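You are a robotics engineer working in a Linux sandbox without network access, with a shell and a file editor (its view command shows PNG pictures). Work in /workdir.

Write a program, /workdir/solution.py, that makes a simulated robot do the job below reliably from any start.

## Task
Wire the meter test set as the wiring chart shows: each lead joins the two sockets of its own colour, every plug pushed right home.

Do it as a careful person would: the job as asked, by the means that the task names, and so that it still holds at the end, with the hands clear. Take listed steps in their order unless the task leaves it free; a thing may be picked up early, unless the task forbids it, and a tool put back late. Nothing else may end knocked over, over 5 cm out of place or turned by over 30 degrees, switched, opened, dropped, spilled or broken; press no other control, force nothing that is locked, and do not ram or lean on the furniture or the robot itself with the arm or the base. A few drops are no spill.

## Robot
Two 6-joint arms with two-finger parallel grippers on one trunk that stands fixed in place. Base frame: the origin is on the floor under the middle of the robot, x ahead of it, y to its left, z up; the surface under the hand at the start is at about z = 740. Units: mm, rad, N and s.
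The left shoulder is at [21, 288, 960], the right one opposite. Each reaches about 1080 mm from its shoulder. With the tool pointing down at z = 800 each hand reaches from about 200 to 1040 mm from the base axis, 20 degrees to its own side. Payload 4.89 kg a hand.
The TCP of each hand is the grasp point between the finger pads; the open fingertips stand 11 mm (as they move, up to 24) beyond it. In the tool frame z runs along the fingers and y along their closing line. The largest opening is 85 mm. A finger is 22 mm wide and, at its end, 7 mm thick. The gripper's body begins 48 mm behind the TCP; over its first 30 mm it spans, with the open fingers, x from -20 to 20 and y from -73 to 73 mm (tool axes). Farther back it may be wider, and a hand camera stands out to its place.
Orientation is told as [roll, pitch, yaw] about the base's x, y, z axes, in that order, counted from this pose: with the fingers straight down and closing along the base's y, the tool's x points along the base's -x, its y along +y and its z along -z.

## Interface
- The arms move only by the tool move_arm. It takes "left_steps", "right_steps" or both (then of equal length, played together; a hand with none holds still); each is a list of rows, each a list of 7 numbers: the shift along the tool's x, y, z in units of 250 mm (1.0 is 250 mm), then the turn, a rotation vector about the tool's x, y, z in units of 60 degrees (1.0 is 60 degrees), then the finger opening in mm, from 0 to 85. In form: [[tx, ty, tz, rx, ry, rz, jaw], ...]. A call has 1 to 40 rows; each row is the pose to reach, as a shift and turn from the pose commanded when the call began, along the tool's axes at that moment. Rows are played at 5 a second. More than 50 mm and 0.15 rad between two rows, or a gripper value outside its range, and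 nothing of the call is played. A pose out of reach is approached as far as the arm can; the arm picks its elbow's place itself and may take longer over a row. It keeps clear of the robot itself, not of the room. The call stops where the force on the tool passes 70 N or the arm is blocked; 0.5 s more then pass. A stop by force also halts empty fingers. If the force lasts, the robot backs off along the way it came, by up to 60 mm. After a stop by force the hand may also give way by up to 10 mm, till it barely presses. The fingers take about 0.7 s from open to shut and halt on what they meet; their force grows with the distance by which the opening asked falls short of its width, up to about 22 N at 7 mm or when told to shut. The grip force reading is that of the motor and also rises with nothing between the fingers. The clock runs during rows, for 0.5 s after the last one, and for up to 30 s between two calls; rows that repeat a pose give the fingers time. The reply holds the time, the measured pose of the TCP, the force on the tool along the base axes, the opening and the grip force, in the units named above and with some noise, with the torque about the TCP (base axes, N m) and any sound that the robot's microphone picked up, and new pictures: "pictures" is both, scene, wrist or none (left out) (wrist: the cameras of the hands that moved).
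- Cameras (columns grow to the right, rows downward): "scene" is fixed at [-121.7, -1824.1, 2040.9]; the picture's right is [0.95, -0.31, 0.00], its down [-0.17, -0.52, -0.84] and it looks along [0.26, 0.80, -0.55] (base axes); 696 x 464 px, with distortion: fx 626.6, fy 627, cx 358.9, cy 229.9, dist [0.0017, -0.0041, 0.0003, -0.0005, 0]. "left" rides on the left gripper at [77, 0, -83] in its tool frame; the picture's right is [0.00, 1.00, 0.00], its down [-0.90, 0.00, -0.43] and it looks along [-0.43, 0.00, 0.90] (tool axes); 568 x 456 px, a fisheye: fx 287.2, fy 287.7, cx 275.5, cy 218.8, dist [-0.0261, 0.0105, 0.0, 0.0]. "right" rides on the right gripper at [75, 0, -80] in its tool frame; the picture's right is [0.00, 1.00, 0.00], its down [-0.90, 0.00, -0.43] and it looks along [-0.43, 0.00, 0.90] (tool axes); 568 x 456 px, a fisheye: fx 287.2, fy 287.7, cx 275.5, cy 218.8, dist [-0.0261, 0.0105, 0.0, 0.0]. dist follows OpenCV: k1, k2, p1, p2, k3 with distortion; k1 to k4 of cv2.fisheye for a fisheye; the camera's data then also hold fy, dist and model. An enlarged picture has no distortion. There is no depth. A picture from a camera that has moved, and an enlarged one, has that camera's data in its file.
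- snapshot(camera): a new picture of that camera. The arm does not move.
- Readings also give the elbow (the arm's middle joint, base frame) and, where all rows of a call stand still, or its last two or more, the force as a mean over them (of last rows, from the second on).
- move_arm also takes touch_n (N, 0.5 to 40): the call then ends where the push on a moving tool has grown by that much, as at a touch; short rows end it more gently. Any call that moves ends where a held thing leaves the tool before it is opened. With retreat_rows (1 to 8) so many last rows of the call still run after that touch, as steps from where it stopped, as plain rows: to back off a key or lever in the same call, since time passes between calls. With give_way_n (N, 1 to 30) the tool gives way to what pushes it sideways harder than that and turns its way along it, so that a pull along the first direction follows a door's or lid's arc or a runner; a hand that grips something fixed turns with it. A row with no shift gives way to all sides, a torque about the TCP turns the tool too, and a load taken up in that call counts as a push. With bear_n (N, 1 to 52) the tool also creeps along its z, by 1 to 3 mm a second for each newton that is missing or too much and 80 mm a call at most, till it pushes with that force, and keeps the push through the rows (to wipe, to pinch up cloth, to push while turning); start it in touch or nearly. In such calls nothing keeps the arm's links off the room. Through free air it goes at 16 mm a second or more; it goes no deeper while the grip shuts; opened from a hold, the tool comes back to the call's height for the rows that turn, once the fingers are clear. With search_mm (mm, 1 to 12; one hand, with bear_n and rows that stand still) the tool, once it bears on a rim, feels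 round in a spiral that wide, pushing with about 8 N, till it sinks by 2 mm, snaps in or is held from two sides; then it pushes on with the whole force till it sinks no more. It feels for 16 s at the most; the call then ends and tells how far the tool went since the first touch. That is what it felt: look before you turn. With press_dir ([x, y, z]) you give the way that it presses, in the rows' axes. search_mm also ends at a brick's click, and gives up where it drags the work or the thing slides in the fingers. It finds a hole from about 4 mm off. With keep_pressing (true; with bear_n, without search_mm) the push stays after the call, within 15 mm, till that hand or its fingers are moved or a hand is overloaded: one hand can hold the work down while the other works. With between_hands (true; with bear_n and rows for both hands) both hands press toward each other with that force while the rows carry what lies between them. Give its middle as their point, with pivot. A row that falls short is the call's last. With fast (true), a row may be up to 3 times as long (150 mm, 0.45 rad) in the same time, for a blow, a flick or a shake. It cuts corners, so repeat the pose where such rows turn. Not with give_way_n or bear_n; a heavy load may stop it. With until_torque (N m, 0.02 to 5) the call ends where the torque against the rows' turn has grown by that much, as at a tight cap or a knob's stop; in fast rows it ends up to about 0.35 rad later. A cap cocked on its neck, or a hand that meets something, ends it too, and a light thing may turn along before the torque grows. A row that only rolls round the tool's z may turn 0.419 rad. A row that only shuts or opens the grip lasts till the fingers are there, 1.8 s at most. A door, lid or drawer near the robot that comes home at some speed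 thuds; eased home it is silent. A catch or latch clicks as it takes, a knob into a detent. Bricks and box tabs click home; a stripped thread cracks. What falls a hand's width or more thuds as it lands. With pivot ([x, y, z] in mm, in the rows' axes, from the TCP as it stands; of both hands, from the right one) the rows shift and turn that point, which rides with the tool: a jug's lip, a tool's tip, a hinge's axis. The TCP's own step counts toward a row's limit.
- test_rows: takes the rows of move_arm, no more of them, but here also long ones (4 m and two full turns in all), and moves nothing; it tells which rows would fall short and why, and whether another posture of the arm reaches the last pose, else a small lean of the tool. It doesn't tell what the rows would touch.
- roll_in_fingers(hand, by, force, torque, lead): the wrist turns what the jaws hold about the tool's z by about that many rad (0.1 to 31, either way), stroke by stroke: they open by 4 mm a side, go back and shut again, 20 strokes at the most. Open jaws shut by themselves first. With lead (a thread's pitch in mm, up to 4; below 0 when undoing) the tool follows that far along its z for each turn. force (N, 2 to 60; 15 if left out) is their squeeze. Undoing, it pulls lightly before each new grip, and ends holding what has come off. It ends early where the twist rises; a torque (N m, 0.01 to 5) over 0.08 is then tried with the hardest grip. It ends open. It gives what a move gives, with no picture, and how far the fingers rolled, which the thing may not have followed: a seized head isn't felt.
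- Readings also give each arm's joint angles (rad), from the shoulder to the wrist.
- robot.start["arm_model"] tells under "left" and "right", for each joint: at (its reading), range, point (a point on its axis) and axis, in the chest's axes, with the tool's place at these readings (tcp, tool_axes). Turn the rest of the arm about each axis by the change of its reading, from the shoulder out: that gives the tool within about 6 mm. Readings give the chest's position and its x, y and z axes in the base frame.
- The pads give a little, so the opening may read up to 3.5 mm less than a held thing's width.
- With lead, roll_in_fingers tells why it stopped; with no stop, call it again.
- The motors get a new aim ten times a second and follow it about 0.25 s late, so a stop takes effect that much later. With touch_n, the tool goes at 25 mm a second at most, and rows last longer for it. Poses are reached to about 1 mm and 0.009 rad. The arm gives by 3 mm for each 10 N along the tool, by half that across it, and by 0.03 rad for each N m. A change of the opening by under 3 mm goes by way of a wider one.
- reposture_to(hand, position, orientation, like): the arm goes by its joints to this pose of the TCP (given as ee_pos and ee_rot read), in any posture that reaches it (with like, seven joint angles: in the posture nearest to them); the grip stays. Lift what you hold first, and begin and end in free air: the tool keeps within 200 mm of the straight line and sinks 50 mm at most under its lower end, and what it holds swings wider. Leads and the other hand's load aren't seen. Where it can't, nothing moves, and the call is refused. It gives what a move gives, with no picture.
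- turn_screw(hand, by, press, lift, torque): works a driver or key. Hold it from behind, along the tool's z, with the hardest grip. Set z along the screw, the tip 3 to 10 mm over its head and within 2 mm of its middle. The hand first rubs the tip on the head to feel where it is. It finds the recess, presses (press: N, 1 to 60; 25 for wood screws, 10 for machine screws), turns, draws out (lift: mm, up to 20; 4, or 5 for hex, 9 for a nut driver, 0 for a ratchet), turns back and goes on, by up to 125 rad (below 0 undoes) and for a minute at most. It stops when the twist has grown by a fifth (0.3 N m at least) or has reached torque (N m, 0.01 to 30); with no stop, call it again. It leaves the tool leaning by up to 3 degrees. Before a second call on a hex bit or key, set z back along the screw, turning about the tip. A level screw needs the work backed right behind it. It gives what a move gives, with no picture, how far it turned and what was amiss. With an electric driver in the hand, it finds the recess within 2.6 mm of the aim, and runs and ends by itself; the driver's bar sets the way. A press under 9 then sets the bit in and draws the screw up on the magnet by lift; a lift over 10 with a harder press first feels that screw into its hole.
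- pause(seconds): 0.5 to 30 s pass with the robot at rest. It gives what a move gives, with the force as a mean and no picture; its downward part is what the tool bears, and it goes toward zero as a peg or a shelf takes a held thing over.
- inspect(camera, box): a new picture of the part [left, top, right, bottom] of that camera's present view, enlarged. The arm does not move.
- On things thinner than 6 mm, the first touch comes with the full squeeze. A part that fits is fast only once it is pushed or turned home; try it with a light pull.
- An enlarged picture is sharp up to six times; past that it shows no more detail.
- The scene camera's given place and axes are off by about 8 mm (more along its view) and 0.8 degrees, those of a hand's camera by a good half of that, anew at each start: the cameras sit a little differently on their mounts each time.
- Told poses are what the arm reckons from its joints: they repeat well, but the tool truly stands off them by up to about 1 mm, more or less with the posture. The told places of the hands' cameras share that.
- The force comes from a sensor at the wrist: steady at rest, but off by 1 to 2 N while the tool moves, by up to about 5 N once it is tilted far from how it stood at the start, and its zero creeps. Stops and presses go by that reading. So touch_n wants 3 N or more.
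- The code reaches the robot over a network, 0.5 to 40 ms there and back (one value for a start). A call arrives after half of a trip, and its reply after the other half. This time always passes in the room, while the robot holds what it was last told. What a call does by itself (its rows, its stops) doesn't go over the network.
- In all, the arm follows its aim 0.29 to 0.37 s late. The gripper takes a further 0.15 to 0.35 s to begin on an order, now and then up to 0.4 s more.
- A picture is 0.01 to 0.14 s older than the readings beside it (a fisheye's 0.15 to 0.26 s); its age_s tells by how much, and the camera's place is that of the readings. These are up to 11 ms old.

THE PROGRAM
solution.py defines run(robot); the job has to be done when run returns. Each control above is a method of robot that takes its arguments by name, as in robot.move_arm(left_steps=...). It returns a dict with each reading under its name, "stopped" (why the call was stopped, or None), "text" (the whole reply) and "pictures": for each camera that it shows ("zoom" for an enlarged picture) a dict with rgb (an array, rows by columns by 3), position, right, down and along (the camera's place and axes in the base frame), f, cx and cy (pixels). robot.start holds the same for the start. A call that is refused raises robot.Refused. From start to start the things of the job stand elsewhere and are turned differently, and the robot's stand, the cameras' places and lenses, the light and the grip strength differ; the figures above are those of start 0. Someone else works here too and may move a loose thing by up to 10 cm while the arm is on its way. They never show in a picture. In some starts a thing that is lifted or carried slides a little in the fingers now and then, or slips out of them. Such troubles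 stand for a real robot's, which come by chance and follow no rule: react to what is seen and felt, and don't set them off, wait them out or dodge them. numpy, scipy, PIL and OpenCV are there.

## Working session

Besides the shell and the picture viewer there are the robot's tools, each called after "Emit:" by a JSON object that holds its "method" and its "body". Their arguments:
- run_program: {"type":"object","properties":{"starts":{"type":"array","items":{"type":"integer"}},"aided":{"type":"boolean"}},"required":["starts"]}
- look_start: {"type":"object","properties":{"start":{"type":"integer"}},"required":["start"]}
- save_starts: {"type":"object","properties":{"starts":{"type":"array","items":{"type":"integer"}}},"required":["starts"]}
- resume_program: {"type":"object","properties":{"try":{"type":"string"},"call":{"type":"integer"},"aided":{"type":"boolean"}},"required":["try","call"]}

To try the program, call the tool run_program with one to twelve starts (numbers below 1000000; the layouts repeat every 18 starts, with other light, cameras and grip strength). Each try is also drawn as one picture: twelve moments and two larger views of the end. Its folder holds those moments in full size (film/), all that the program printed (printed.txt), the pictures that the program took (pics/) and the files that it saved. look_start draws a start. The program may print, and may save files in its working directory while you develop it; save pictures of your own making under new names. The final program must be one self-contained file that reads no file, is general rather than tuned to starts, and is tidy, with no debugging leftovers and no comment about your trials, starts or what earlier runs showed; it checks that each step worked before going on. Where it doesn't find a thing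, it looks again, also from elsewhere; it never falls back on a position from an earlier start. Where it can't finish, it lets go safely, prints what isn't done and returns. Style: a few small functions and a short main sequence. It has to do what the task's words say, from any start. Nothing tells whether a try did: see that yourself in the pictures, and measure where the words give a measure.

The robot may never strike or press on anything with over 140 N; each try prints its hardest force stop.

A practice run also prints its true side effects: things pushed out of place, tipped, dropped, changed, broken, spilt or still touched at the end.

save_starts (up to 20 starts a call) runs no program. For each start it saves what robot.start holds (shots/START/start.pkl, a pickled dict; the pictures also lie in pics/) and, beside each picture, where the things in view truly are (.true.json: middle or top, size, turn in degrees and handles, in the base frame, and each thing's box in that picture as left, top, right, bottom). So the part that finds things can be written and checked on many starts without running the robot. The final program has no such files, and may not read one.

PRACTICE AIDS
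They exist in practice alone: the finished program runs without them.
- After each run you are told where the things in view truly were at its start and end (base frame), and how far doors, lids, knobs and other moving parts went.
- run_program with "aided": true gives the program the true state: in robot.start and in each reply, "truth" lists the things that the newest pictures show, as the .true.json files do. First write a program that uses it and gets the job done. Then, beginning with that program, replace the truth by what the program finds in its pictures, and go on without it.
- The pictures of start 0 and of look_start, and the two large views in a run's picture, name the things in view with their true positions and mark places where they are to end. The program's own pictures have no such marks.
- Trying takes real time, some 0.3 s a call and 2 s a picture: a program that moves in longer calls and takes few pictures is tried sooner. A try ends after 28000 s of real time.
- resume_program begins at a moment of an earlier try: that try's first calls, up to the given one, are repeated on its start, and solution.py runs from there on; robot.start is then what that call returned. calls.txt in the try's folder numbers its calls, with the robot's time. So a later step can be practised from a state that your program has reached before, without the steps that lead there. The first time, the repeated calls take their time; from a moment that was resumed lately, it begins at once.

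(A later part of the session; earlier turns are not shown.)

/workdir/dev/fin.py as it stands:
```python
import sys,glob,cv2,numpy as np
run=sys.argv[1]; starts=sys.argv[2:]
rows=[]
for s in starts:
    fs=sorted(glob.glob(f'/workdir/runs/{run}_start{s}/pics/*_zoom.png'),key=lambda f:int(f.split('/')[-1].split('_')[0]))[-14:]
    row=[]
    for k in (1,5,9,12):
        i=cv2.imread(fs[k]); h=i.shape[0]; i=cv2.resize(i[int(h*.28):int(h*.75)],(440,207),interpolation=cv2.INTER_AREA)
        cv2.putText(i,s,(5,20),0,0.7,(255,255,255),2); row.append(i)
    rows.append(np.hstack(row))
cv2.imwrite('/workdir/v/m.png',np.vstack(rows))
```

Emit:
{"method": "run_program", "body": {"starts": [65,66,67,68,76,88,94,101,102,103,104,106]}}

```text
start 65: the program ran to its end; ended at 1119 s after 464 calls; force stops 0; side effects: none; picture: runs/023_start65/film.png
truly, at the start (base frame, mm): brown test lead middle [450.0, -150.0, 743.0]; brown test plug middle [435.0, -29.0, 746.0], turned 0.0 degrees; brown test plug middle [475.0, -29.0, 746.0], turned 0.0 degrees; black test lead middle [383.0, -150.0, 744.0]; black test plug middle [367.0, -29.0, 746.0], turned 0.0 degrees; black test plug middle [408.0, -29.0, 746.0], turned 0.0 degrees; grey test lead middle [339.0, -442.0, 744.0]; grey test plug middle [460.0, -431.0, 746.0], turned -94.0 degrees; grey test plug middle [458.0, -472.0, 746.0], turned -94.0 degrees; blue test lead middle [483.0, 201.0, 743.0]; blue test plug middle [463.0, 321.0, 746.0], turned 1.0 degrees; blue test plug middle [503.0, 322.0, 746.0], turned 1.0 degrees; red test lead middle [397.0, 187.0, 743.0]; red test plug middle [389.0, 309.0, 746.0], turned -4.0 degrees; red test plug middle [428.0, 306.0, 746.0], turned -4.0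 degrees; yellow test lead middle [320.0, -143.0, 743.0]
truly, at the end (base frame, mm): brown test lead middle [462.0, 77.0, 759.0]; brown test plug middle [528.0, 196.0, 782.0], turned -82.0 degrees; brown test plug middle [596.0, 2.0, 782.0], turned -93.0 degrees; black test lead middle [468.0, 53.0, 763.0]; black test plug middle [533.0, 162.0, 782.0], turned -82.0 degrees; black test plug middle [594.0, -32.0, 782.0], turned -93.0 degrees; grey test lead middle [475.0, 17.0, 772.0]; grey test plug middle [592.0, -66.0, 782.0], turned -93.0 degrees; grey test plug middle [538.0, 129.0, 782.0], turned -83.0 degrees; blue test lead middle [458.0, 50.0, 757.0]; blue test plug middle [543.0, 95.0, 782.0], turned -82.0 degrees; blue test plug middle [598.0, 36.0, 782.0], turned -93.0 degrees; red test lead middle [488.0, -184.0, 765.0]; red test plug middle [568.0, -280.0, 782.0], turned -91.0 degrees; red test plug middle [590.0, -100.0, 782.0], turned -93.0 degrees; yellow test lead middle [491.0, -231.0, 764.0]

start 66: the program ran to its end; ended at 1021 s after 386 calls; force stops 0; side effects: none; picture: runs/023_start66/film.png
truly, at the start (base frame, mm): brown test lead middle [601.0, -100.0, 743.0]; brown test plug middle [585.0, 21.0, 746.0], turned 1.0 degrees; brown test plug middle [625.0, 21.0, 746.0], turned 0.0 degrees; black test lead middle [535.0, -101.0, 743.0]; black test plug middle [517.0, 21.0, 746.0], turned 0.0 degrees; black test plug middle [561.0, 19.0, 748.0], turned 8.0 degrees; grey test lead middle [507.0, -405.0, 744.0]; grey test plug middle [628.0, -395.0, 746.0], turned -94.0 degrees; grey test plug middle [625.0, -435.0, 746.0], turned -94.0 degrees; blue test lead middle [565.0, 111.0, 743.0]; blue test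 plug middle [544.0, 233.0, 746.0], turned 0.0 degrees; blue test plug middle [584.0, 233.0, 746.0], turned -179.0 degrees; red test lead middle [608.0, 260.0, 747.0]; red test plug middle [555.0, 370.0, 746.0], turned 19.0 degrees; red test plug middle [593.0, 383.0, 746.0], turned 19.0 degrees; yellow test lead middle [453.0, -126.0, 743.0]
truly, at the end (base frame, mm): brown test lead middle [617.0, 158.0, 762.0]; brown test plug middle [731.0, 265.0, 782.0], turned -86.0 degrees; brown test plug middle [718.0, 53.0, 782.0], turned -90.0 degrees; black test lead middle [618.0, 128.0, 762.0]; black test plug middle [733.0, 232.0, 782.0], turned -86.0 degrees; black test plug middle [718.0, 19.0, 782.0], turned -90.0 degrees; grey test lead middle [629.0, 91.0, 771.0]; grey test plug middle [718.0, -15.0, 782.0], turned -90.0 degrees; grey test plug middle [736.0, 198.0, 782.0], turned -86.0 degrees; blue test lead middle [625.0, 151.0, 760.0]; blue test plug middle [718.0, 87.0, 782.0], turned -89.0 degrees; blue test plug middle [738.0, 164.0, 782.0], turned -85.0 degrees; red test lead middle [626.0, -141.0, 766.0]; red test plug middle [716.0, -234.0, 782.0], turned -87.0 degrees; red test plug middle [718.0, -49.0, 782.0], turned -90.0 degrees; yellow test lead middle [632.0, -191.0, 766.0]

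start 67: the program ran to its end; ended at 1106 s after 444 calls; force stops 0; side effects: none; picture: runs/023_start67/film.png
truly, at the start (base frame, mm): brown test lead middle [442.0, -201.0, 743.0]; brown test plug middle [439.0, -78.0, 746.0], turned -7.0 degrees; brown test plug middle [480.0, -83.0, 746.0], turned -7.0 degrees; black test lead middle [428.0, -84.0, 744.0]; black test plug middle [439.0, 39.0, 746.0], turned -13.0 degrees; black test plug middle [472.0, 29.0, 746.0], turned -9.0 degrees; grey test lead middle [284.0, -419.0, 742.0]; grey test plug middle [406.0, -413.0, 746.0], turned -95.0 degrees; grey test plug middle [402.0, -453.0, 746.0], turned -95.0 degrees; blue test lead middle [499.0, 71.0, 744.0]; blue test plug middle [443.0, 181.0, 746.0], turned 16.0 degrees; blue test plug middle [481.0, 192.0, 746.0], turned 16.0 degrees; red test lead middle [436.0, 208.0, 743.0]; red test plug middle [389.0, 321.0, 746.0], turned 14.0 degrees; red test plug middle [428.0, 330.0, 746.0], turned 14.0 degrees; yellow test lead middle [322.0, -110.0, 743.0]
truly, at the end (base frame, mm): brown test lead middle [470.0, 116.0, 760.0]; brown test plug middle [564.0, 217.0, 782.0], turned -88.0 degrees; brown test plug middle [588.0, 12.0, 782.0], turned -95.0 degrees; black test lead middle [468.0, 73.0, 760.0]; black test plug middle [566.0, 183.0, 782.0], turned -88.0 degrees; black test plug middle [586.0, -22.0, 782.0], turned -95.0 degrees; grey test lead middle [484.0, 41.0, 768.0]; grey test plug middle [583.0, -56.0, 782.0], turned -95.0 degrees; grey test plug middle [567.0, 149.0, 782.0], turned -88.0 degrees; blue test lead middle [481.0, 115.0, 761.0]; blue test plug middle [591.0, 46.0, 782.0], turned 84.0 degrees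; blue test plug middle [568.0, 115.0, 782.0], turned 91.0 degrees; red test lead middle [469.0, -174.0, 762.0]; red test plug middle [580.0, -90.0, 782.0], turned -96.0 degrees; red test plug middle [579.0, -270.0, 782.0], turned 93.0 degrees; yellow test lead middle [483.0, -209.0, 762.0]

start 68: the program ran to its end; ended at 975 s after 378 calls; force stops 0; side effects: none; picture: runs/023_start68/film.png
truly, at the start (base frame, mm): brown test lead middle [446.0, -145.0, 743.0]; brown test plug middle [437.0, -24.0, 746.0], turned -3.0 degrees; brown test plug middle [477.0, -26.0, 746.0], turned -3.0 degrees; black test lead middle [378.0, -162.0, 744.0]; black test plug middle [367.0, -40.0, 746.0], turned -2.0 degrees; black test plug middle [408.0, -42.0, 746.0], turned -2.0 degrees; grey test lead middle [398.0, -481.0, 744.0]; grey test plug middle [505.0, -423.0, 746.0], turned -70.0 degrees; grey test plug middle [519.0, -461.0, 746.0], turned -70.0 degrees; blue test lead middle [441.0, 137.0, 744.0]; blue test plug middle [453.0, 258.0, 746.0], turned -14.0 degrees; blue test plug middle [493.0, 248.0, 746.0], turned -14.0 degrees; red test lead middle [396.0, 156.0, 743.0]; red test plug middle [369.0, 275.0, 746.0], turned 5.0 degrees; red test plug middle [410.0, 278.0, 746.0], turned 5.0 degrees; yellow test lead middle [317.0, -150.0, 743.0]
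truly, at the end (base frame, mm): brown test lead middle [478.0, 113.0, 762.0]; brown test plug middle [593.0, 219.0, 782.0], turned -81.0 degrees; brown test plug middle [578.0, 10.0, 782.0], turned -89.0 degrees; black test lead middle [480.0, 81.0, 763.0]; black test plug middle [599.0, 186.0, 782.0], turned -81.0 degrees; black test plug middle [578.0, -24.0, 782.0], turned -89.0 degrees; grey test lead middle [518.0, 54.0, 776.0]; grey test plug middle [604.0, 152.0, 782.0], turned -79.0 degrees; grey test plug middle [579.0, -58.0, 782.0], turned -90.0 degrees; blue test lead middle [480.0, 94.0, 759.0]; blue test plug middle [609.0, 119.0, 782.0], turned -81.0 degrees; blue test plug middle [577.0, 44.0, 782.0], turned -89.0 degrees; red test lead middle [478.0, -176.0, 767.0]; red test plug middle [564.0, -259.0, 782.0], turned -95.0 degrees; red test plug middle [579.0, -92.0, 782.0], turned -89.0 degrees; yellow test lead middle [485.0, -228.0, 764.0]

start 76: the program ran to its end; ended at 1327 s after 554 calls; force stops 0; side effects: none; picture: runs/023_start76/film.png
truly, at the start (base frame, mm): brown test lead middle [591.0, -126.0, 743.0]; brown test plug middle [578.0, -5.0, 746.0], turned -3.0 degrees; brown test plug middle [618.0, -7.0, 746.0], turned -3.0 degrees; black test lead middle [522.0, 20.0, 744.0]; black test plug middle [547.0, 140.0, 746.0], turned -21.0 degrees; black test plug middle [585.0, 125.0, 746.0], turned -21.0 degrees; grey test lead middle [492.0, -331.0, 744.0]; grey test plug middle [613.0, -320.0, 746.0], turned -93.0 degrees; grey test plug middle [611.0, -360.0, 746.0], turned -94.0 degrees; blue test lead middle [603.0, 165.0, 743.0]; blue test plug middle [632.0, 284.0, 746.0], turned -23.0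 degrees; blue test plug middle [669.0, 268.0, 746.0], turned -23.0 degrees; red test lead middle [482.0, 172.0, 743.0]; red test plug middle [478.0, 294.0, 746.0], turned -7.0 degrees; red test plug middle [517.0, 289.0, 746.0], turned -7.0 degrees; yellow test lead middle [513.0, -48.0, 744.0]
truly, at the end (base frame, mm): brown test lead middle [705.0, 243.0, 784.0]; brown test plug middle [736.0, 320.0, 782.0], turned -92.0 degrees; brown test plug middle [730.0, 113.0, 782.0], turned -95.0 degrees; black test lead middle [626.0, 190.0, 759.0]; black test plug middle [735.0, 286.0, 782.0], turned 88.0 degrees; black test plug middle [727.0, 79.0, 782.0], turned -95.0 degrees; grey test lead middle [626.0, 159.0, 773.0]; grey test plug middle [724.0, 45.0, 782.0], turned -95.0 degrees; grey test plug middle [734.0, 252.0, 782.0], turned -92.0 degrees; blue test lead middle [617.0, 182.0, 758.0]; blue test plug middle [733.0, 218.0, 782.0], turned -91.0 degrees; blue test plug middle [732.0, 147.0, 782.0], turned -93.0 degrees; red test lead middle [612.0, -77.0, 762.0]; red test plug middle [721.0, 11.0, 782.0], turned -96.0 degrees; red test plug middle [721.0, -174.0, 782.0], turned 94.0 degrees; yellow test lead middle [611.0, -113.0, 759.0]

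start 88: the program ran to its end; ended at 1065 s after 416 calls; force stops 0; side effects: none; picture: runs/023_start88/film.png
truly, at the start (base frame, mm): brown test lead middle [456.0, -227.0, 743.0]; brown test plug middle [426.0, -108.0, 746.0], turned 7.0 degrees; brown test plug middle [465.0, -104.0, 746.0], turned 7.0 degrees; black test lead middle [359.0, -83.0, 745.0]; black test plug middle [391.0, 36.0, 746.0], turned -26.0 degrees; black test plug middle [428.0, 19.0, 746.0], turned -26.0 degrees; grey test lead middle [320.0, -454.0, 744.0]; grey test plug middle [436.0, -415.0, 746.0], turned -79.0 degrees; grey test plug middle [443.0, -454.0, 746.0], turned -80.0 degrees; blue test lead middle [464.0, 99.0, 745.0]; blue test plug middle [419.0, 210.0, 746.0], turned 23.0 degrees; blue test plug middle [476.0, 224.0, 746.0], turned 12.0 degrees; red test lead middle [424.0, 184.0, 743.0]; red test plug middle [376.0, 296.0, 746.0], turned 15.0 degrees; red test plug middle [415.0, 307.0, 746.0], turned 15.0 degrees; yellow test lead middle [334.0, -173.0, 748.0]
truly, at the end (base frame, mm): brown test lead middle [465.0, 109.0, 762.0]; brown test plug middle [576.0, 218.0, 782.0], turned -84.0 degrees; brown test plug middle [568.0, 3.0, 782.0], turned -90.0 degrees; black test lead middle [468.0, 73.0, 761.0]; black test plug middle [579.0, 184.0, 782.0], turned -85.0 degrees; black test plug middle [568.0, -31.0, 782.0], turned -90.0 degrees; grey test lead middle [514.0, 55.0, 775.0]; grey test plug middle [583.0, 150.0, 782.0], turned -85.0 degrees; grey test plug middle [568.0, -65.0, 782.0], turned -90.0 degrees; blue test lead middle [462.0, 85.0, 758.0]; blue test plug middle [586.0, 116.0, 782.0], turned -84.0 degrees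; blue test plug middle [568.0, 37.0, 782.0], turned -90.0 degrees; red test lead middle [475.0, -195.0, 776.0]; red test plug middle [568.0, -99.0, 782.0], turned -90.0 degrees; red test plug middle [568.0, -280.0, 782.0], turned 90.0 degrees; yellow test lead middle [489.0, -251.0, 766.0]

start 94: the program ran to its end; ended at 1217 s after 494 calls; force stops 0; side effects: none; picture: runs/023_start94/film.png
truly, at the start (base frame, mm): brown test lead middle [591.0, -126.0, 743.0]; brown test plug middle [578.0, -5.0, 746.0], turned -3.0 degrees; brown test plug middle [618.0, -7.0, 746.0], turned -3.0 degrees; black test lead middle [522.0, 20.0, 744.0]; black test plug middle [547.0, 140.0, 746.0], turned -21.0 degrees; black test plug middle [585.0, 125.0, 746.0], turned -21.0 degrees; grey test lead middle [492.0, -331.0, 744.0]; grey test plug middle [613.0, -320.0, 746.0], turned -93.0 degrees; grey test plug middle [611.0, -360.0, 746.0], turned -94.0 degrees; blue test lead middle [603.0, 165.0, 743.0]; blue test plug middle [632.0, 284.0, 746.0], turned -23.0 degrees; blue test plug middle [669.0, 268.0, 746.0], turned -23.0 degrees; red test lead middle [482.0, 172.0, 743.0]; red test plug middle [478.0, 294.0, 746.0], turned -7.0 degrees; red test plug middle [517.0, 289.0, 746.0], turned -7.0 degrees; yellow test lead middle [513.0, -48.0, 744.0]
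truly, at the end (base frame, mm): brown test lead middle [645.0, 225.0, 773.0]; brown test plug middle [736.0, 321.0, 782.0], turned -91.0 degrees; brown test plug middle [730.0, 113.0, 782.0], turned -95.0 degrees; black test lead middle [640.0, 188.0, 768.0]; black test plug middle [727.0, 79.0, 782.0], turned -95.0 degrees; black test plug middle [735.0, 287.0, 782.0], turned -92.0 degrees; grey test lead middle [637.0, 157.0, 772.0]; grey test plug middle [724.0, 45.0, 782.0], turned -95.0 degrees; grey test plug middle [734.0, 253.0, 782.0], turned -92.0 degrees; blue test lead middle [618.0, 201.0, 760.0]; blue test plug middle [733.0, 219.0, 782.0], turned -91.0 degrees; blue test plug middle [732.0, 147.0, 782.0], turned -91.0 degrees; red test lead middle [641.0, -90.0, 773.0]; red test plug middle [722.0, 11.0, 782.0], turned -95.0 degrees; red test plug middle [720.0, -177.0, 782.0], turned -91.0 degrees; yellow test lead middle [613.0, -112.0, 758.0]

start 101: the program ran to its end; ended at 1078 s after 418 calls; force stops 0; side effects: none; picture: runs/023_start101/film.png
truly, at the start (base frame, mm): brown test lead middle [450.0, -150.0, 743.0]; brown test plug middle [435.0, -29.0, 746.0], turned 0.0 degrees; brown test plug middle [475.0, -29.0, 746.0], turned 0.0 degrees; black test lead middle [383.0, -150.0, 744.0]; black test plug middle [367.0, -29.0, 746.0], turned 0.0 degrees; black test plug middle [408.0, -29.0, 746.0], turned 0.0 degrees; grey test lead middle [339.0, -442.0, 744.0]; grey test plug middle [460.0, -431.0, 746.0], turned -94.0 degrees; grey test plug middle [458.0, -472.0, 746.0], turned -94.0 degrees; blue test lead middle [483.0, 201.0, 743.0]; blue test plug middle [463.0, 321.0, 746.0], turned 1.0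 degrees; blue test plug middle [503.0, 322.0, 746.0], turned 1.0 degrees; red test lead middle [397.0, 187.0, 743.0]; red test plug middle [389.0, 309.0, 746.0], turned -4.0 degrees; red test plug middle [428.0, 306.0, 746.0], turned -4.0 degrees; yellow test lead middle [320.0, -143.0, 743.0]
truly, at the end (base frame, mm): brown test lead middle [455.0, 83.0, 764.0]; brown test plug middle [528.0, 196.0, 782.0], turned -81.0 degrees; brown test plug middle [596.0, 2.0, 782.0], turned -93.0 degrees; black test lead middle [519.0, 100.0, 772.0]; black test plug middle [594.0, -32.0, 782.0], turned -93.0 degrees; black test plug middle [533.0, 162.0, 782.0], turned -82.0 degrees; grey test lead middle [475.0, 22.0, 770.0]; grey test plug middle [592.0, -66.0, 782.0], turned -94.0 degrees; grey test plug middle [538.0, 128.0, 782.0], turned -82.0 degrees; blue test lead middle [459.0, 43.0, 757.0]; blue test plug middle [543.0, 95.0, 782.0], turned -82.0 degrees; blue test plug middle [598.0, 36.0, 782.0], turned -93.0 degrees; red test lead middle [487.0, -184.0, 765.0]; red test plug middle [568.0, -280.0, 782.0], turned -90.0 degrees; red test plug middle [590.0, -100.0, 782.0], turned -93.0 degrees; yellow test lead middle [492.0, -238.0, 765.0]

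start 102: the program ran to its end; ended at 1077 s after 427 calls; force stops 0; side effects: none; picture: runs/023_start102/film.png
truly, at the start (base frame, mm): brown test lead middle [601.0, -100.0, 743.0]; brown test plug middle [585.0, 21.0, 746.0], turned 1.0 degrees; brown test plug middle [625.0, 21.0, 746.0], turned 0.0 degrees; black test lead middle [535.0, -101.0, 743.0]; black test plug middle [517.0, 21.0, 746.0], turned 0.0 degrees; black test plug middle [561.0, 19.0, 748.0], turned 8.0 degrees; grey test lead middle [507.0, -405.0, 744.0]; grey test plug middle [628.0, -395.0, 746.0], turned -94.0 degrees; grey test plug middle [625.0, -435.0, 746.0], turned -94.0 degrees; blue test lead middle [565.0, 111.0, 743.0]; blue test plug middle [544.0, 233.0, 746.0], turned 0.0 degrees; blue test plug middle [584.0, 233.0, 746.0], turned -179.0 degrees; red test lead middle [608.0, 260.0, 747.0]; red test plug middle [555.0, 370.0, 746.0], turned 19.0 degrees; red test plug middle [593.0, 383.0, 746.0], turned 19.0 degrees; yellow test lead middle [453.0, -126.0, 743.0]
truly, at the end (base frame, mm): brown test lead middle [617.0, 158.0, 761.0]; brown test plug middle [730.0, 265.0, 782.0], turned -86.0 degrees; brown test plug middle [718.0, 53.0, 782.0], turned -90.0 degrees; black test lead middle [618.0, 128.0, 762.0]; black test plug middle [733.0, 232.0, 782.0], turned -86.0 degrees; black test plug middle [718.0, 19.0, 782.0], turned -90.0 degrees; grey test lead middle [629.0, 91.0, 771.0]; grey test plug middle [718.0, -15.0, 782.0], turned -90.0 degrees; grey test plug middle [736.0, 198.0, 782.0], turned -86.0 degrees; blue test lead middle [624.0, 149.0, 760.0]; blue test plug middle [718.0, 87.0, 782.0], turned -90.0 degrees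; blue test plug middle [738.0, 164.0, 782.0], turned -85.0 degrees; red test lead middle [626.0, -142.0, 765.0]; red test plug middle [716.0, -234.0, 782.0], turned -87.0 degrees; red test plug middle [718.0, -49.0, 782.0], turned -90.0 degrees; yellow test lead middle [634.0, -195.0, 766.0]

start 103: the program ran to its end; ended at 1011 s after 398 calls; force stops 0; side effects: none; picture: runs/023_start103/film.png
truly, at the start (base frame, mm): brown test lead middle [442.0, -201.0, 743.0]; brown test plug middle [439.0, -78.0, 746.0], turned -7.0 degrees; brown test plug middle [480.0, -83.0, 746.0], turned -7.0 degrees; black test lead middle [428.0, -84.0, 744.0]; black test plug middle [439.0, 39.0, 746.0], turned -13.0 degrees; black test plug middle [472.0, 29.0, 746.0], turned -9.0 degrees; grey test lead middle [284.0, -419.0, 742.0]; grey test plug middle [406.0, -413.0, 746.0], turned -95.0 degrees; grey test plug middle [402.0, -453.0, 746.0], turned -95.0 degrees; blue test lead middle [499.0, 71.0, 744.0]; blue test plug middle [442.0, 181.0, 746.0], turned 16.0 degrees; blue test plug middle [481.0, 192.0, 746.0], turned 16.0 degrees; red test lead middle [436.0, 208.0, 743.0]; red test plug middle [389.0, 321.0, 746.0], turned 14.0 degrees; red test plug middle [428.0, 330.0, 746.0], turned 14.0 degrees; yellow test lead middle [322.0, -110.0, 743.0]
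truly, at the end (base frame, mm): brown test lead middle [469.0, 114.0, 760.0]; brown test plug middle [564.0, 217.0, 782.0], turned -88.0 degrees; brown test plug middle [588.0, 12.0, 782.0], turned -95.0 degrees; black test lead middle [469.0, 71.0, 760.0]; black test plug middle [566.0, 183.0, 782.0], turned -88.0 degrees; black test plug middle [586.0, -22.0, 782.0], turned -95.0 degrees; grey test lead middle [478.0, 43.0, 772.0]; grey test plug middle [583.0, -56.0, 782.0], turned -95.0 degrees; grey test plug middle [566.0, 149.0, 782.0], turned -89.0 degrees; blue test lead middle [482.0, 116.0, 760.0]; blue test plug middle [591.0, 46.0, 782.0], turned 84.0 degrees; blue test plug middle [568.0, 115.0, 782.0], turned 92.0 degrees; red test lead middle [485.0, -176.0, 767.0]; red test plug middle [579.0, -269.0, 782.0], turned -92.0 degrees; red test plug middle [580.0, -90.0, 782.0], turned -96.0 degrees; yellow test lead middle [475.0, -222.0, 764.0]

start 104: the program ran to its end; ended at 983 s after 384 calls; force stops 0; side effects: none; picture: runs/023_start104/film.png
truly, at the start (base frame, mm): brown test lead middle [446.0, -146.0, 743.0]; brown test plug middle [437.0, -24.0, 746.0], turned -3.0 degrees; brown test plug middle [477.0, -26.0, 746.0], turned -3.0 degrees; black test lead middle [378.0, -162.0, 744.0]; black test plug middle [367.0, -40.0, 746.0], turned -2.0 degrees; black test plug middle [408.0, -42.0, 746.0], turned -2.0 degrees; grey test lead middle [397.0, -482.0, 744.0]; grey test plug middle [505.0, -424.0, 746.0], turned -70.0 degrees; grey test plug middle [518.0, -461.0, 746.0], turned -70.0 degrees; blue test lead middle [441.0, 137.0, 744.0]; blue test plug middle [453.0, 258.0, 746.0], turned -14.0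 degrees; blue test plug middle [493.0, 248.0, 746.0], turned -14.0 degrees; red test lead middle [396.0, 156.0, 743.0]; red test plug middle [369.0, 275.0, 746.0], turned 5.0 degrees; red test plug middle [410.0, 278.0, 746.0], turned 5.0 degrees; yellow test lead middle [317.0, -150.0, 743.0]
truly, at the end (base frame, mm): brown test lead middle [477.0, 113.0, 762.0]; brown test plug middle [593.0, 219.0, 782.0], turned -81.0 degrees; brown test plug middle [578.0, 10.0, 782.0], turned -89.0 degrees; black test lead middle [480.0, 80.0, 762.0]; black test plug middle [599.0, 186.0, 782.0], turned -81.0 degrees; black test plug middle [578.0, -24.0, 782.0], turned -89.0 degrees; grey test lead middle [518.0, 54.0, 776.0]; grey test plug middle [604.0, 152.0, 782.0], turned -80.0 degrees; grey test plug middle [578.0, -58.0, 782.0], turned -89.0 degrees; blue test lead middle [480.0, 95.0, 759.0]; blue test plug middle [609.0, 118.0, 782.0], turned -81.0 degrees; blue test plug middle [577.0, 44.0, 782.0], turned -89.0 degrees; red test lead middle [477.0, -172.0, 765.0]; red test plug middle [564.0, -259.0, 782.0], turned -95.0 degrees; red test plug middle [579.0, -92.0, 782.0], turned -89.0 degrees; yellow test lead middle [482.0, -224.0, 764.0]

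start 106: the program ran to its end; ended at 1129 s after 439 calls; force stops 0; side effects: none; picture: runs/023_start106/film.png
truly, at the start (base frame, mm): brown test lead middle [456.0, -227.0, 743.0]; brown test plug middle [426.0, -108.0, 746.0], turned 7.0 degrees; brown test plug middle [465.0, -104.0, 746.0], turned 7.0 degrees; black test lead middle [359.0, -83.0, 745.0]; black test plug middle [391.0, 36.0, 746.0], turned -26.0 degrees; black test plug middle [428.0, 19.0, 746.0], turned -26.0 degrees; grey test lead middle [320.0, -454.0, 744.0]; grey test plug middle [436.0, -415.0, 746.0], turned -79.0 degrees; grey test plug middle [443.0, -454.0, 746.0], turned -80.0 degrees; blue test lead middle [464.0, 99.0, 745.0]; blue test plug middle [419.0, 210.0, 746.0], turned 23.0 degrees; blue test plug middle [476.0, 224.0, 746.0], turned 12.0 degrees; red test lead middle [424.0, 184.0, 743.0]; red test plug middle [376.0, 296.0, 746.0], turned 15.0 degrees; red test plug middle [415.0, 307.0, 746.0], turned 15.0 degrees; yellow test lead middle [334.0, -173.0, 748.0]
truly, at the end (base frame, mm): brown test lead middle [500.0, 124.0, 773.0]; brown test plug middle [576.0, 218.0, 782.0], turned -83.0 degrees; brown test plug middle [568.0, 3.0, 782.0], turned -90.0 degrees; black test lead middle [467.0, 75.0, 762.0]; black test plug middle [579.0, 184.0, 782.0], turned -85.0 degrees; black test plug middle [568.0, -31.0, 782.0], turned -90.0 degrees; grey test lead middle [505.0, 53.0, 775.0]; grey test plug middle [583.0, 150.0, 782.0], turned -85.0 degrees; grey test plug middle [568.0, -65.0, 782.0], turned -90.0 degrees; blue test lead middle [462.0, 85.0, 757.0]; blue test plug middle [586.0, 116.0, 782.0], turned -84.0 degrees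; blue test plug middle [568.0, 37.0, 782.0], turned -90.0 degrees; red test lead middle [475.0, -195.0, 775.0]; red test plug middle [568.0, -99.0, 782.0], turned -90.0 degrees; red test plug middle [568.0, -280.0, 782.0], turned 90.0 degrees; yellow test lead middle [456.0, -221.0, 761.0]
```

```bash
cd /workdir && for s in 65 66 67 68 76 88 94 101 102 103 104 106; do echo "== $s"; cat runs/023_start$s/printed.txt | head -5; done; ls runs/023_start76; head -5 runs/023_start76/calls.txt; python3 dev/fin.py 023 65 66 67 68 76 88 && cp v/m.png v/m023a.png && python3 dev/fin.py 023 94 101 102 103 104 106 && cp v/m.png v/m023b.png
```

```text
== 65
== 66
== 67
== 68
== 76
== 88
== 94
== 101
== 102
== 103
== 104
== 106
calls.txt
film
film.png
pics
printed.txt
solution.py
1 2.5 s move_arm
2 4.9 s move_arm
3 5.0 s snapshot
4 9.0 s move_arm
5 9.0 s inspect
```

View /workdir/v/m023a.png

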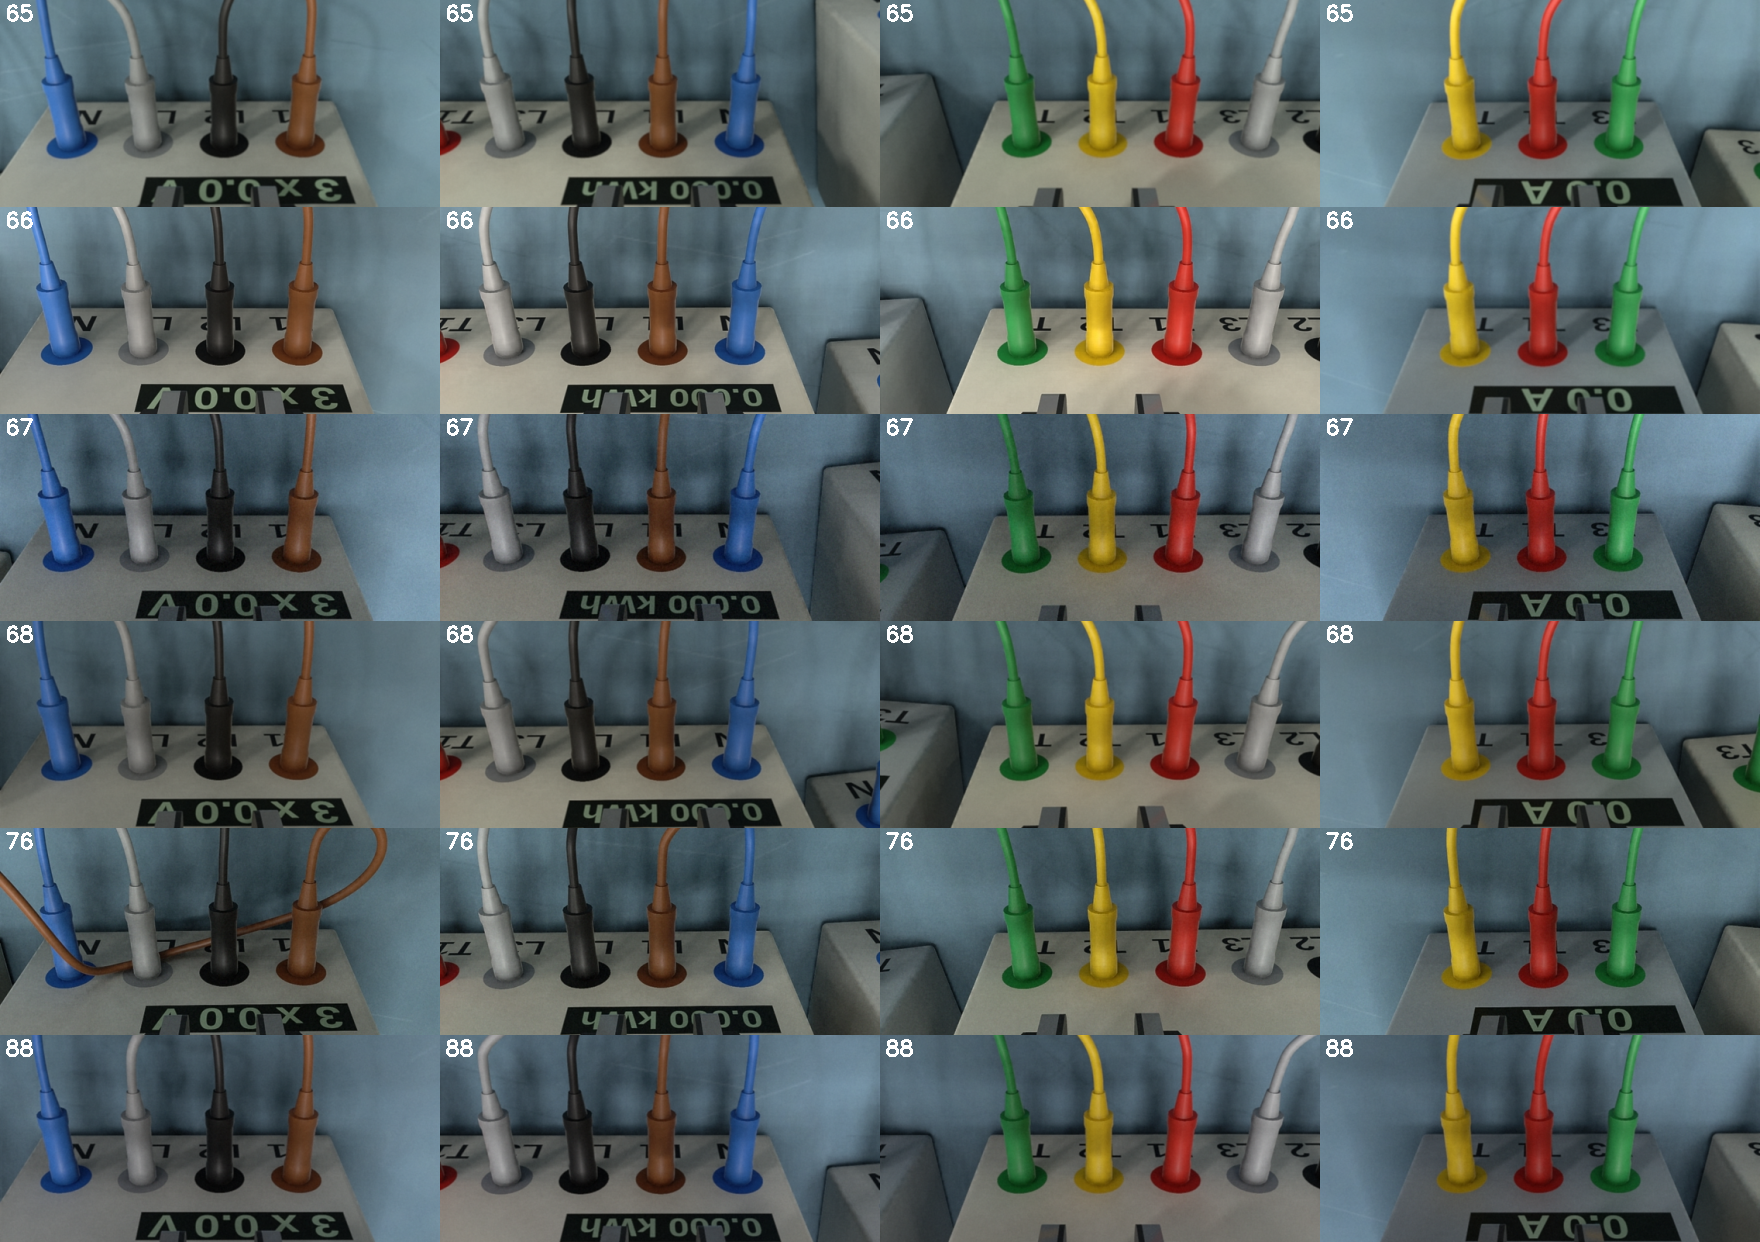

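View /workdir/v/m023b.png

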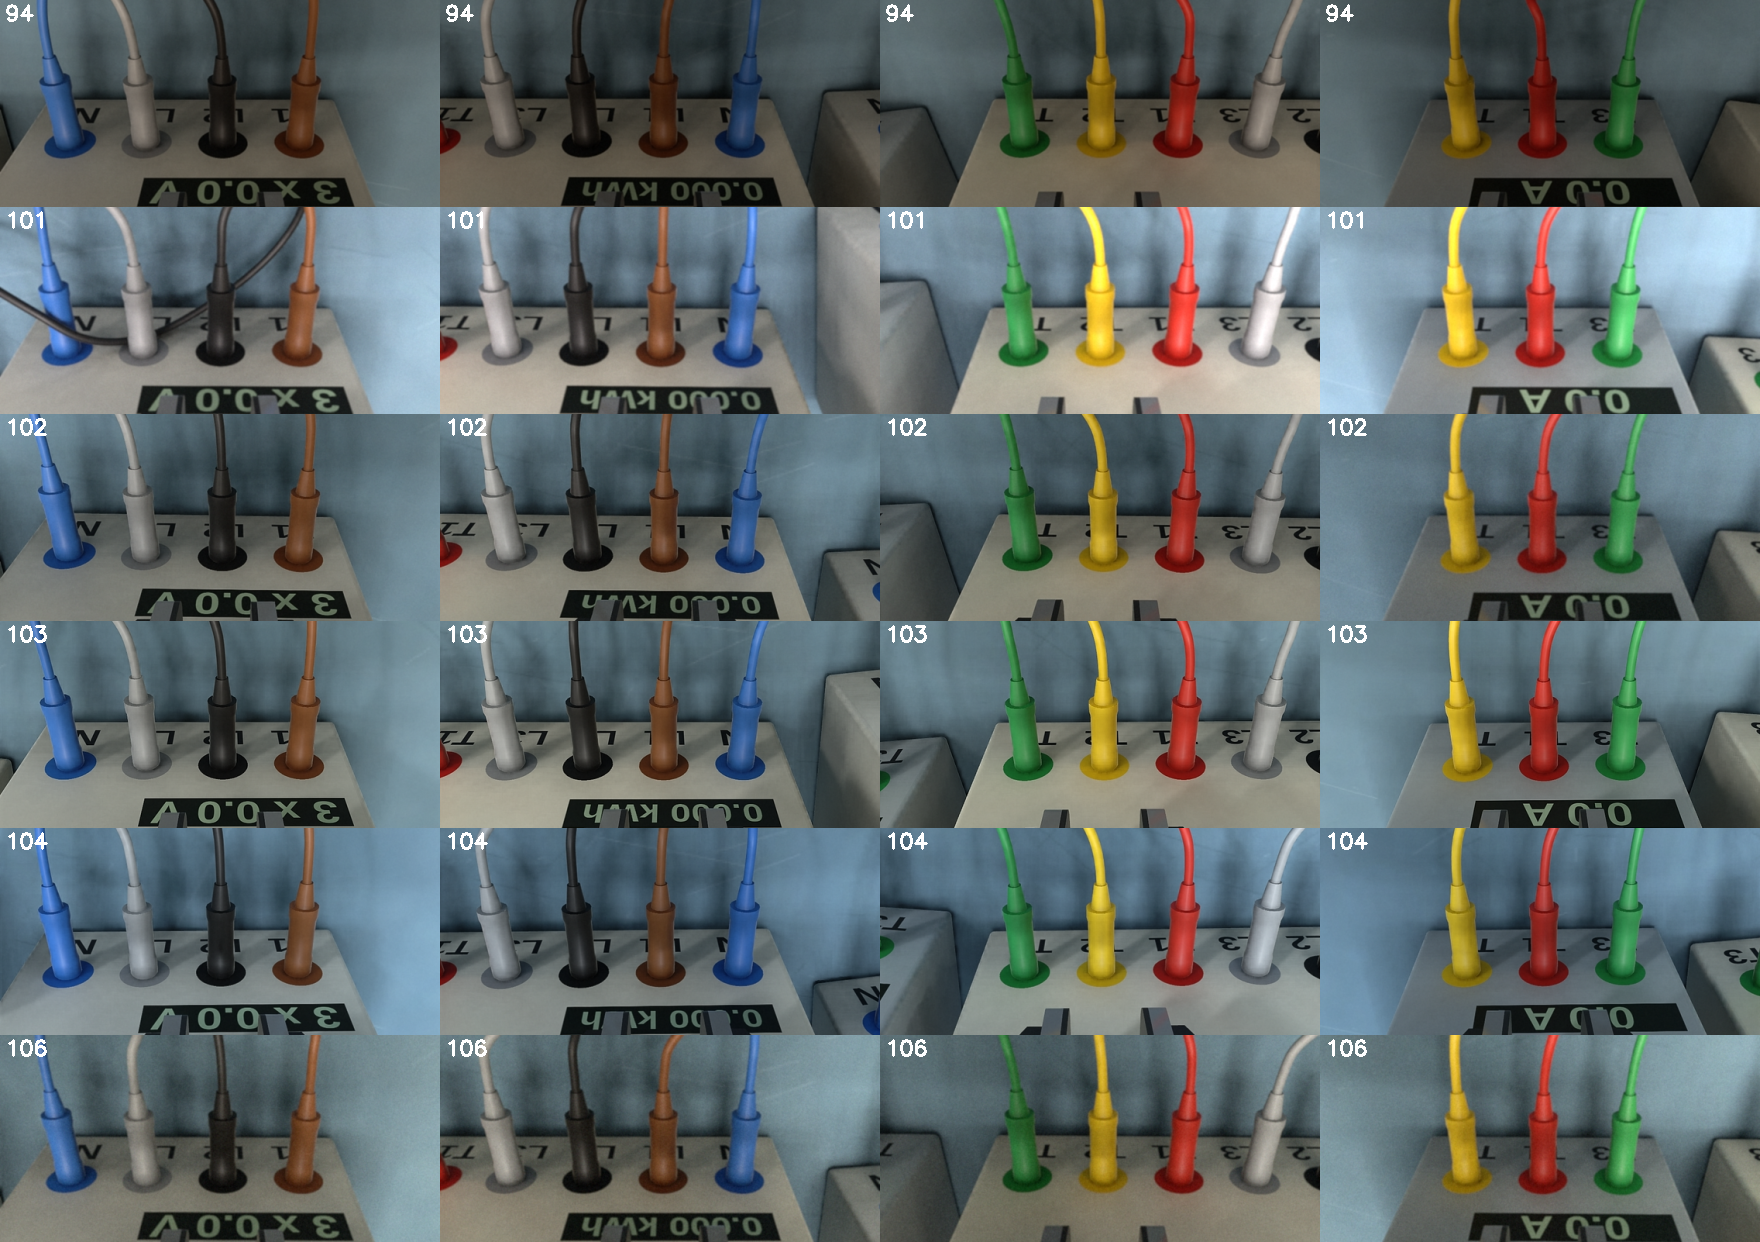

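View /workdir/runs/023_start76/film.png

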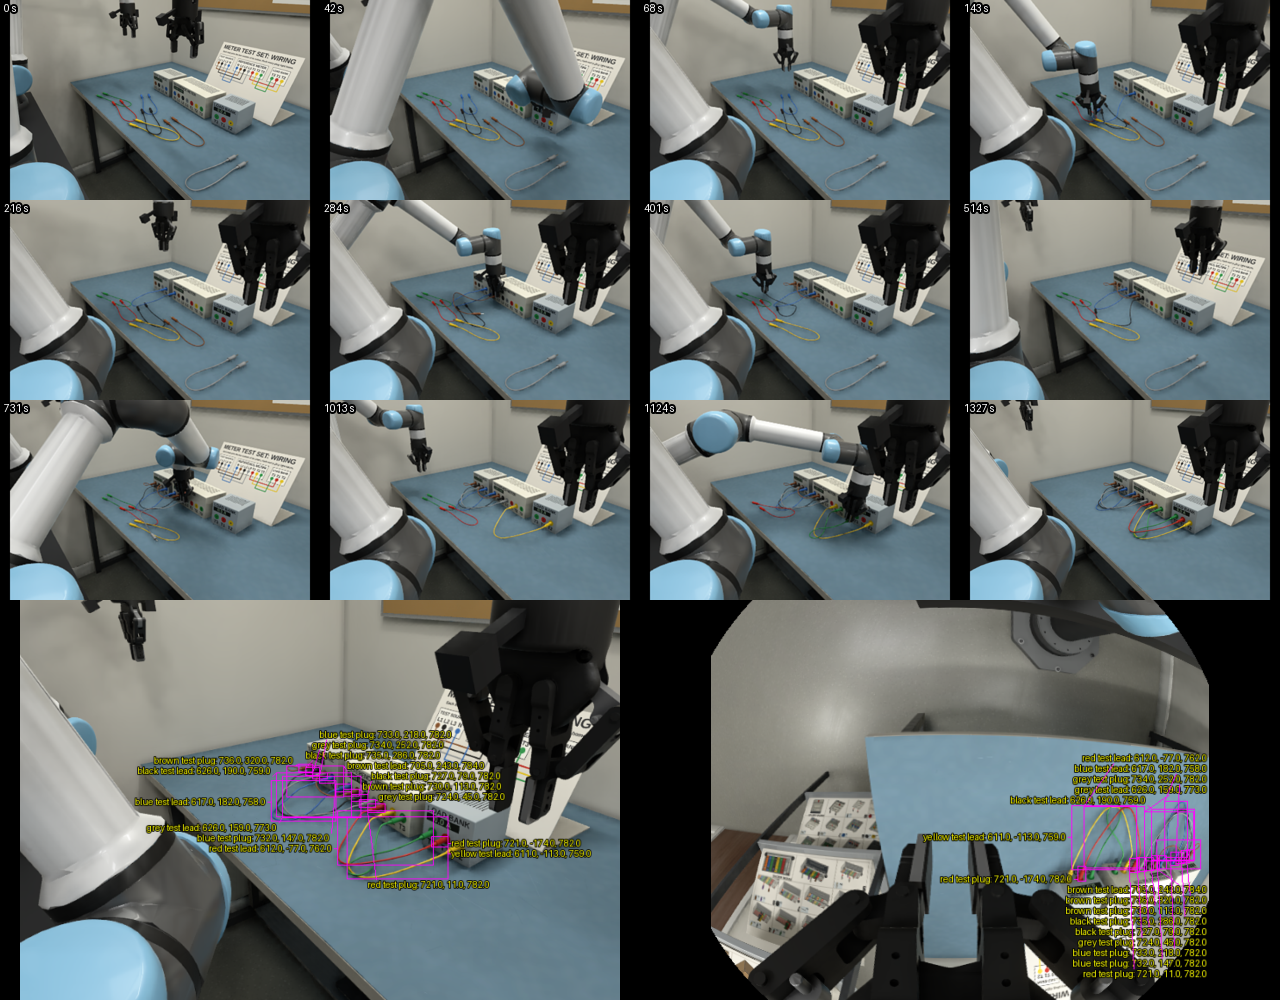

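```bash
cd /workdir && ls runs/023_start76/pics | head -12; ls runs/023_start76/pics | wc -l; cat $(ls runs/023_start76/pics/*zoom.json | head -1); echo; cat $(ls runs/023_start76/pics/*_left.json | head -1); echo; ls dev; ls runs/023_start76/film; sed -n 1,70p runs/023_start76/calls.txt | tr '\n' ';'
```

```text
000_left.json
000_left.png
000_right.json
000_right.png
000_scene.json
000_scene.png
003_left.json
003_left.png
006_zoom.json
006_zoom.png
008_zoom.json
008_zoom.png
334
{"position": [605.5, 363.0, 891.7], "right": [0.5919, 0.806, -0.0007], "down": [0.4418, -0.3237, 0.8366], "along": [0.6742, -0.4955, -0.5477], "f": 597.7, "cx": 226.6, "cy": 314.3, "age_s": 0.205}
{"position": [572.6, 409.6, 1128.4], "right": [-0.0007, 1.0, -0.0009], "down": [0.9034, 0.001, 0.4288], "along": [0.4288, -0.0006, -0.9034], "f": 287.2, "cx": 275.5, "cy": 218.8, "fy": 287.7, "dist": [-0.0261, 0.0105, 0.0, 0.0], "model": "fisheye", "age_s": 0.215}
a_panels.py
b_bench.py
base.py
bench.py
c_hand.py
cal0.pkl
cal5.pkl
cam.py
consts.py
core.py
d_main1.py
dbg.py
e1.py
e2.py
e3.py
e4.py
e5.py
e6.py
fin.py
idx.py
init.py
land.py
lg.sh
mont.py
show.py
sm.py
surv.py
t1.py
t2.py
t3.py
t4.py
t5.py
t6.py
t7.py
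top.py
util.py
00_0s.png
01_42s.png
02_68s.png
03_143s.png
04_216s.png
05_284s.png
06_401s.png
07_514s.png
08_731s.png
09_1013s.png
10_1124s.png
11_1327s.png
1 2.5 s move_arm;2 4.9 s move_arm;3 5.0 s snapshot;4 9.0 s move_arm;5 9.0 s inspect;6 12.4 s move_arm;7 12.5 s inspect;8 15.3 s move_arm;9 15.3 s inspect;10 18.4 s move_arm;11 18.4 s inspect;12 21.2 s move_arm;13 21.2 s inspect;14 24.1 s move_arm;15 24.1 s inspect;16 27.9 s move_arm;17 27.9 s inspect;18 32.5 s move_arm;19 36.0 s move_arm;20 36.0 s inspect;21 39.3 s move_arm;22 39.3 s inspect;23 42.1 s move_arm;24 42.2 s inspect;25 45.4 s move_arm;26 45.4 s inspect;27 48.1 s move_arm;28 48.2 s inspect;29 51.0 s move_arm;30 51.1 s inspect;31 54.7 s move_arm;32 54.7 s inspect;33 57.4 s move_arm;34 57.4 s inspect;35 61.8 s move_arm;36 63.9 s move_arm;37 63.9 s inspect;38 67.9 s move_arm;39 67.9 s inspect;40 69.6 s move_arm;41 70.8 s move_arm;42 72.9 s move_arm;43 73.8 s move_arm;44 75.2 s move_arm;45 76.8 s move_arm;46 76.9 s inspect;47 97.1 s move_arm;48 115.0 s move_arm;49 115.0 s inspect;50 119.1 s move_arm;51 119.2 s inspect;52 120.7 s move_arm;53 127.2 s move_arm;54 128.9 s move_arm;55 131.0 s move_arm;56 132.8 s move_arm;57 132.8 s inspect;58 135.3 s move_arm;59 135.3 s inspect;60 138.2 s move_arm;61 138.2 s inspect;62 140.6 s move_arm;63 140.6 s inspect;64 142.3 s move_arm;65 143.3 s move_arm;66 145.3 s move_arm;67 146.1 s move_arm;68 147.3 s move_arm;69 156.0 s move_arm;70 160.1 s move_arm;
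```

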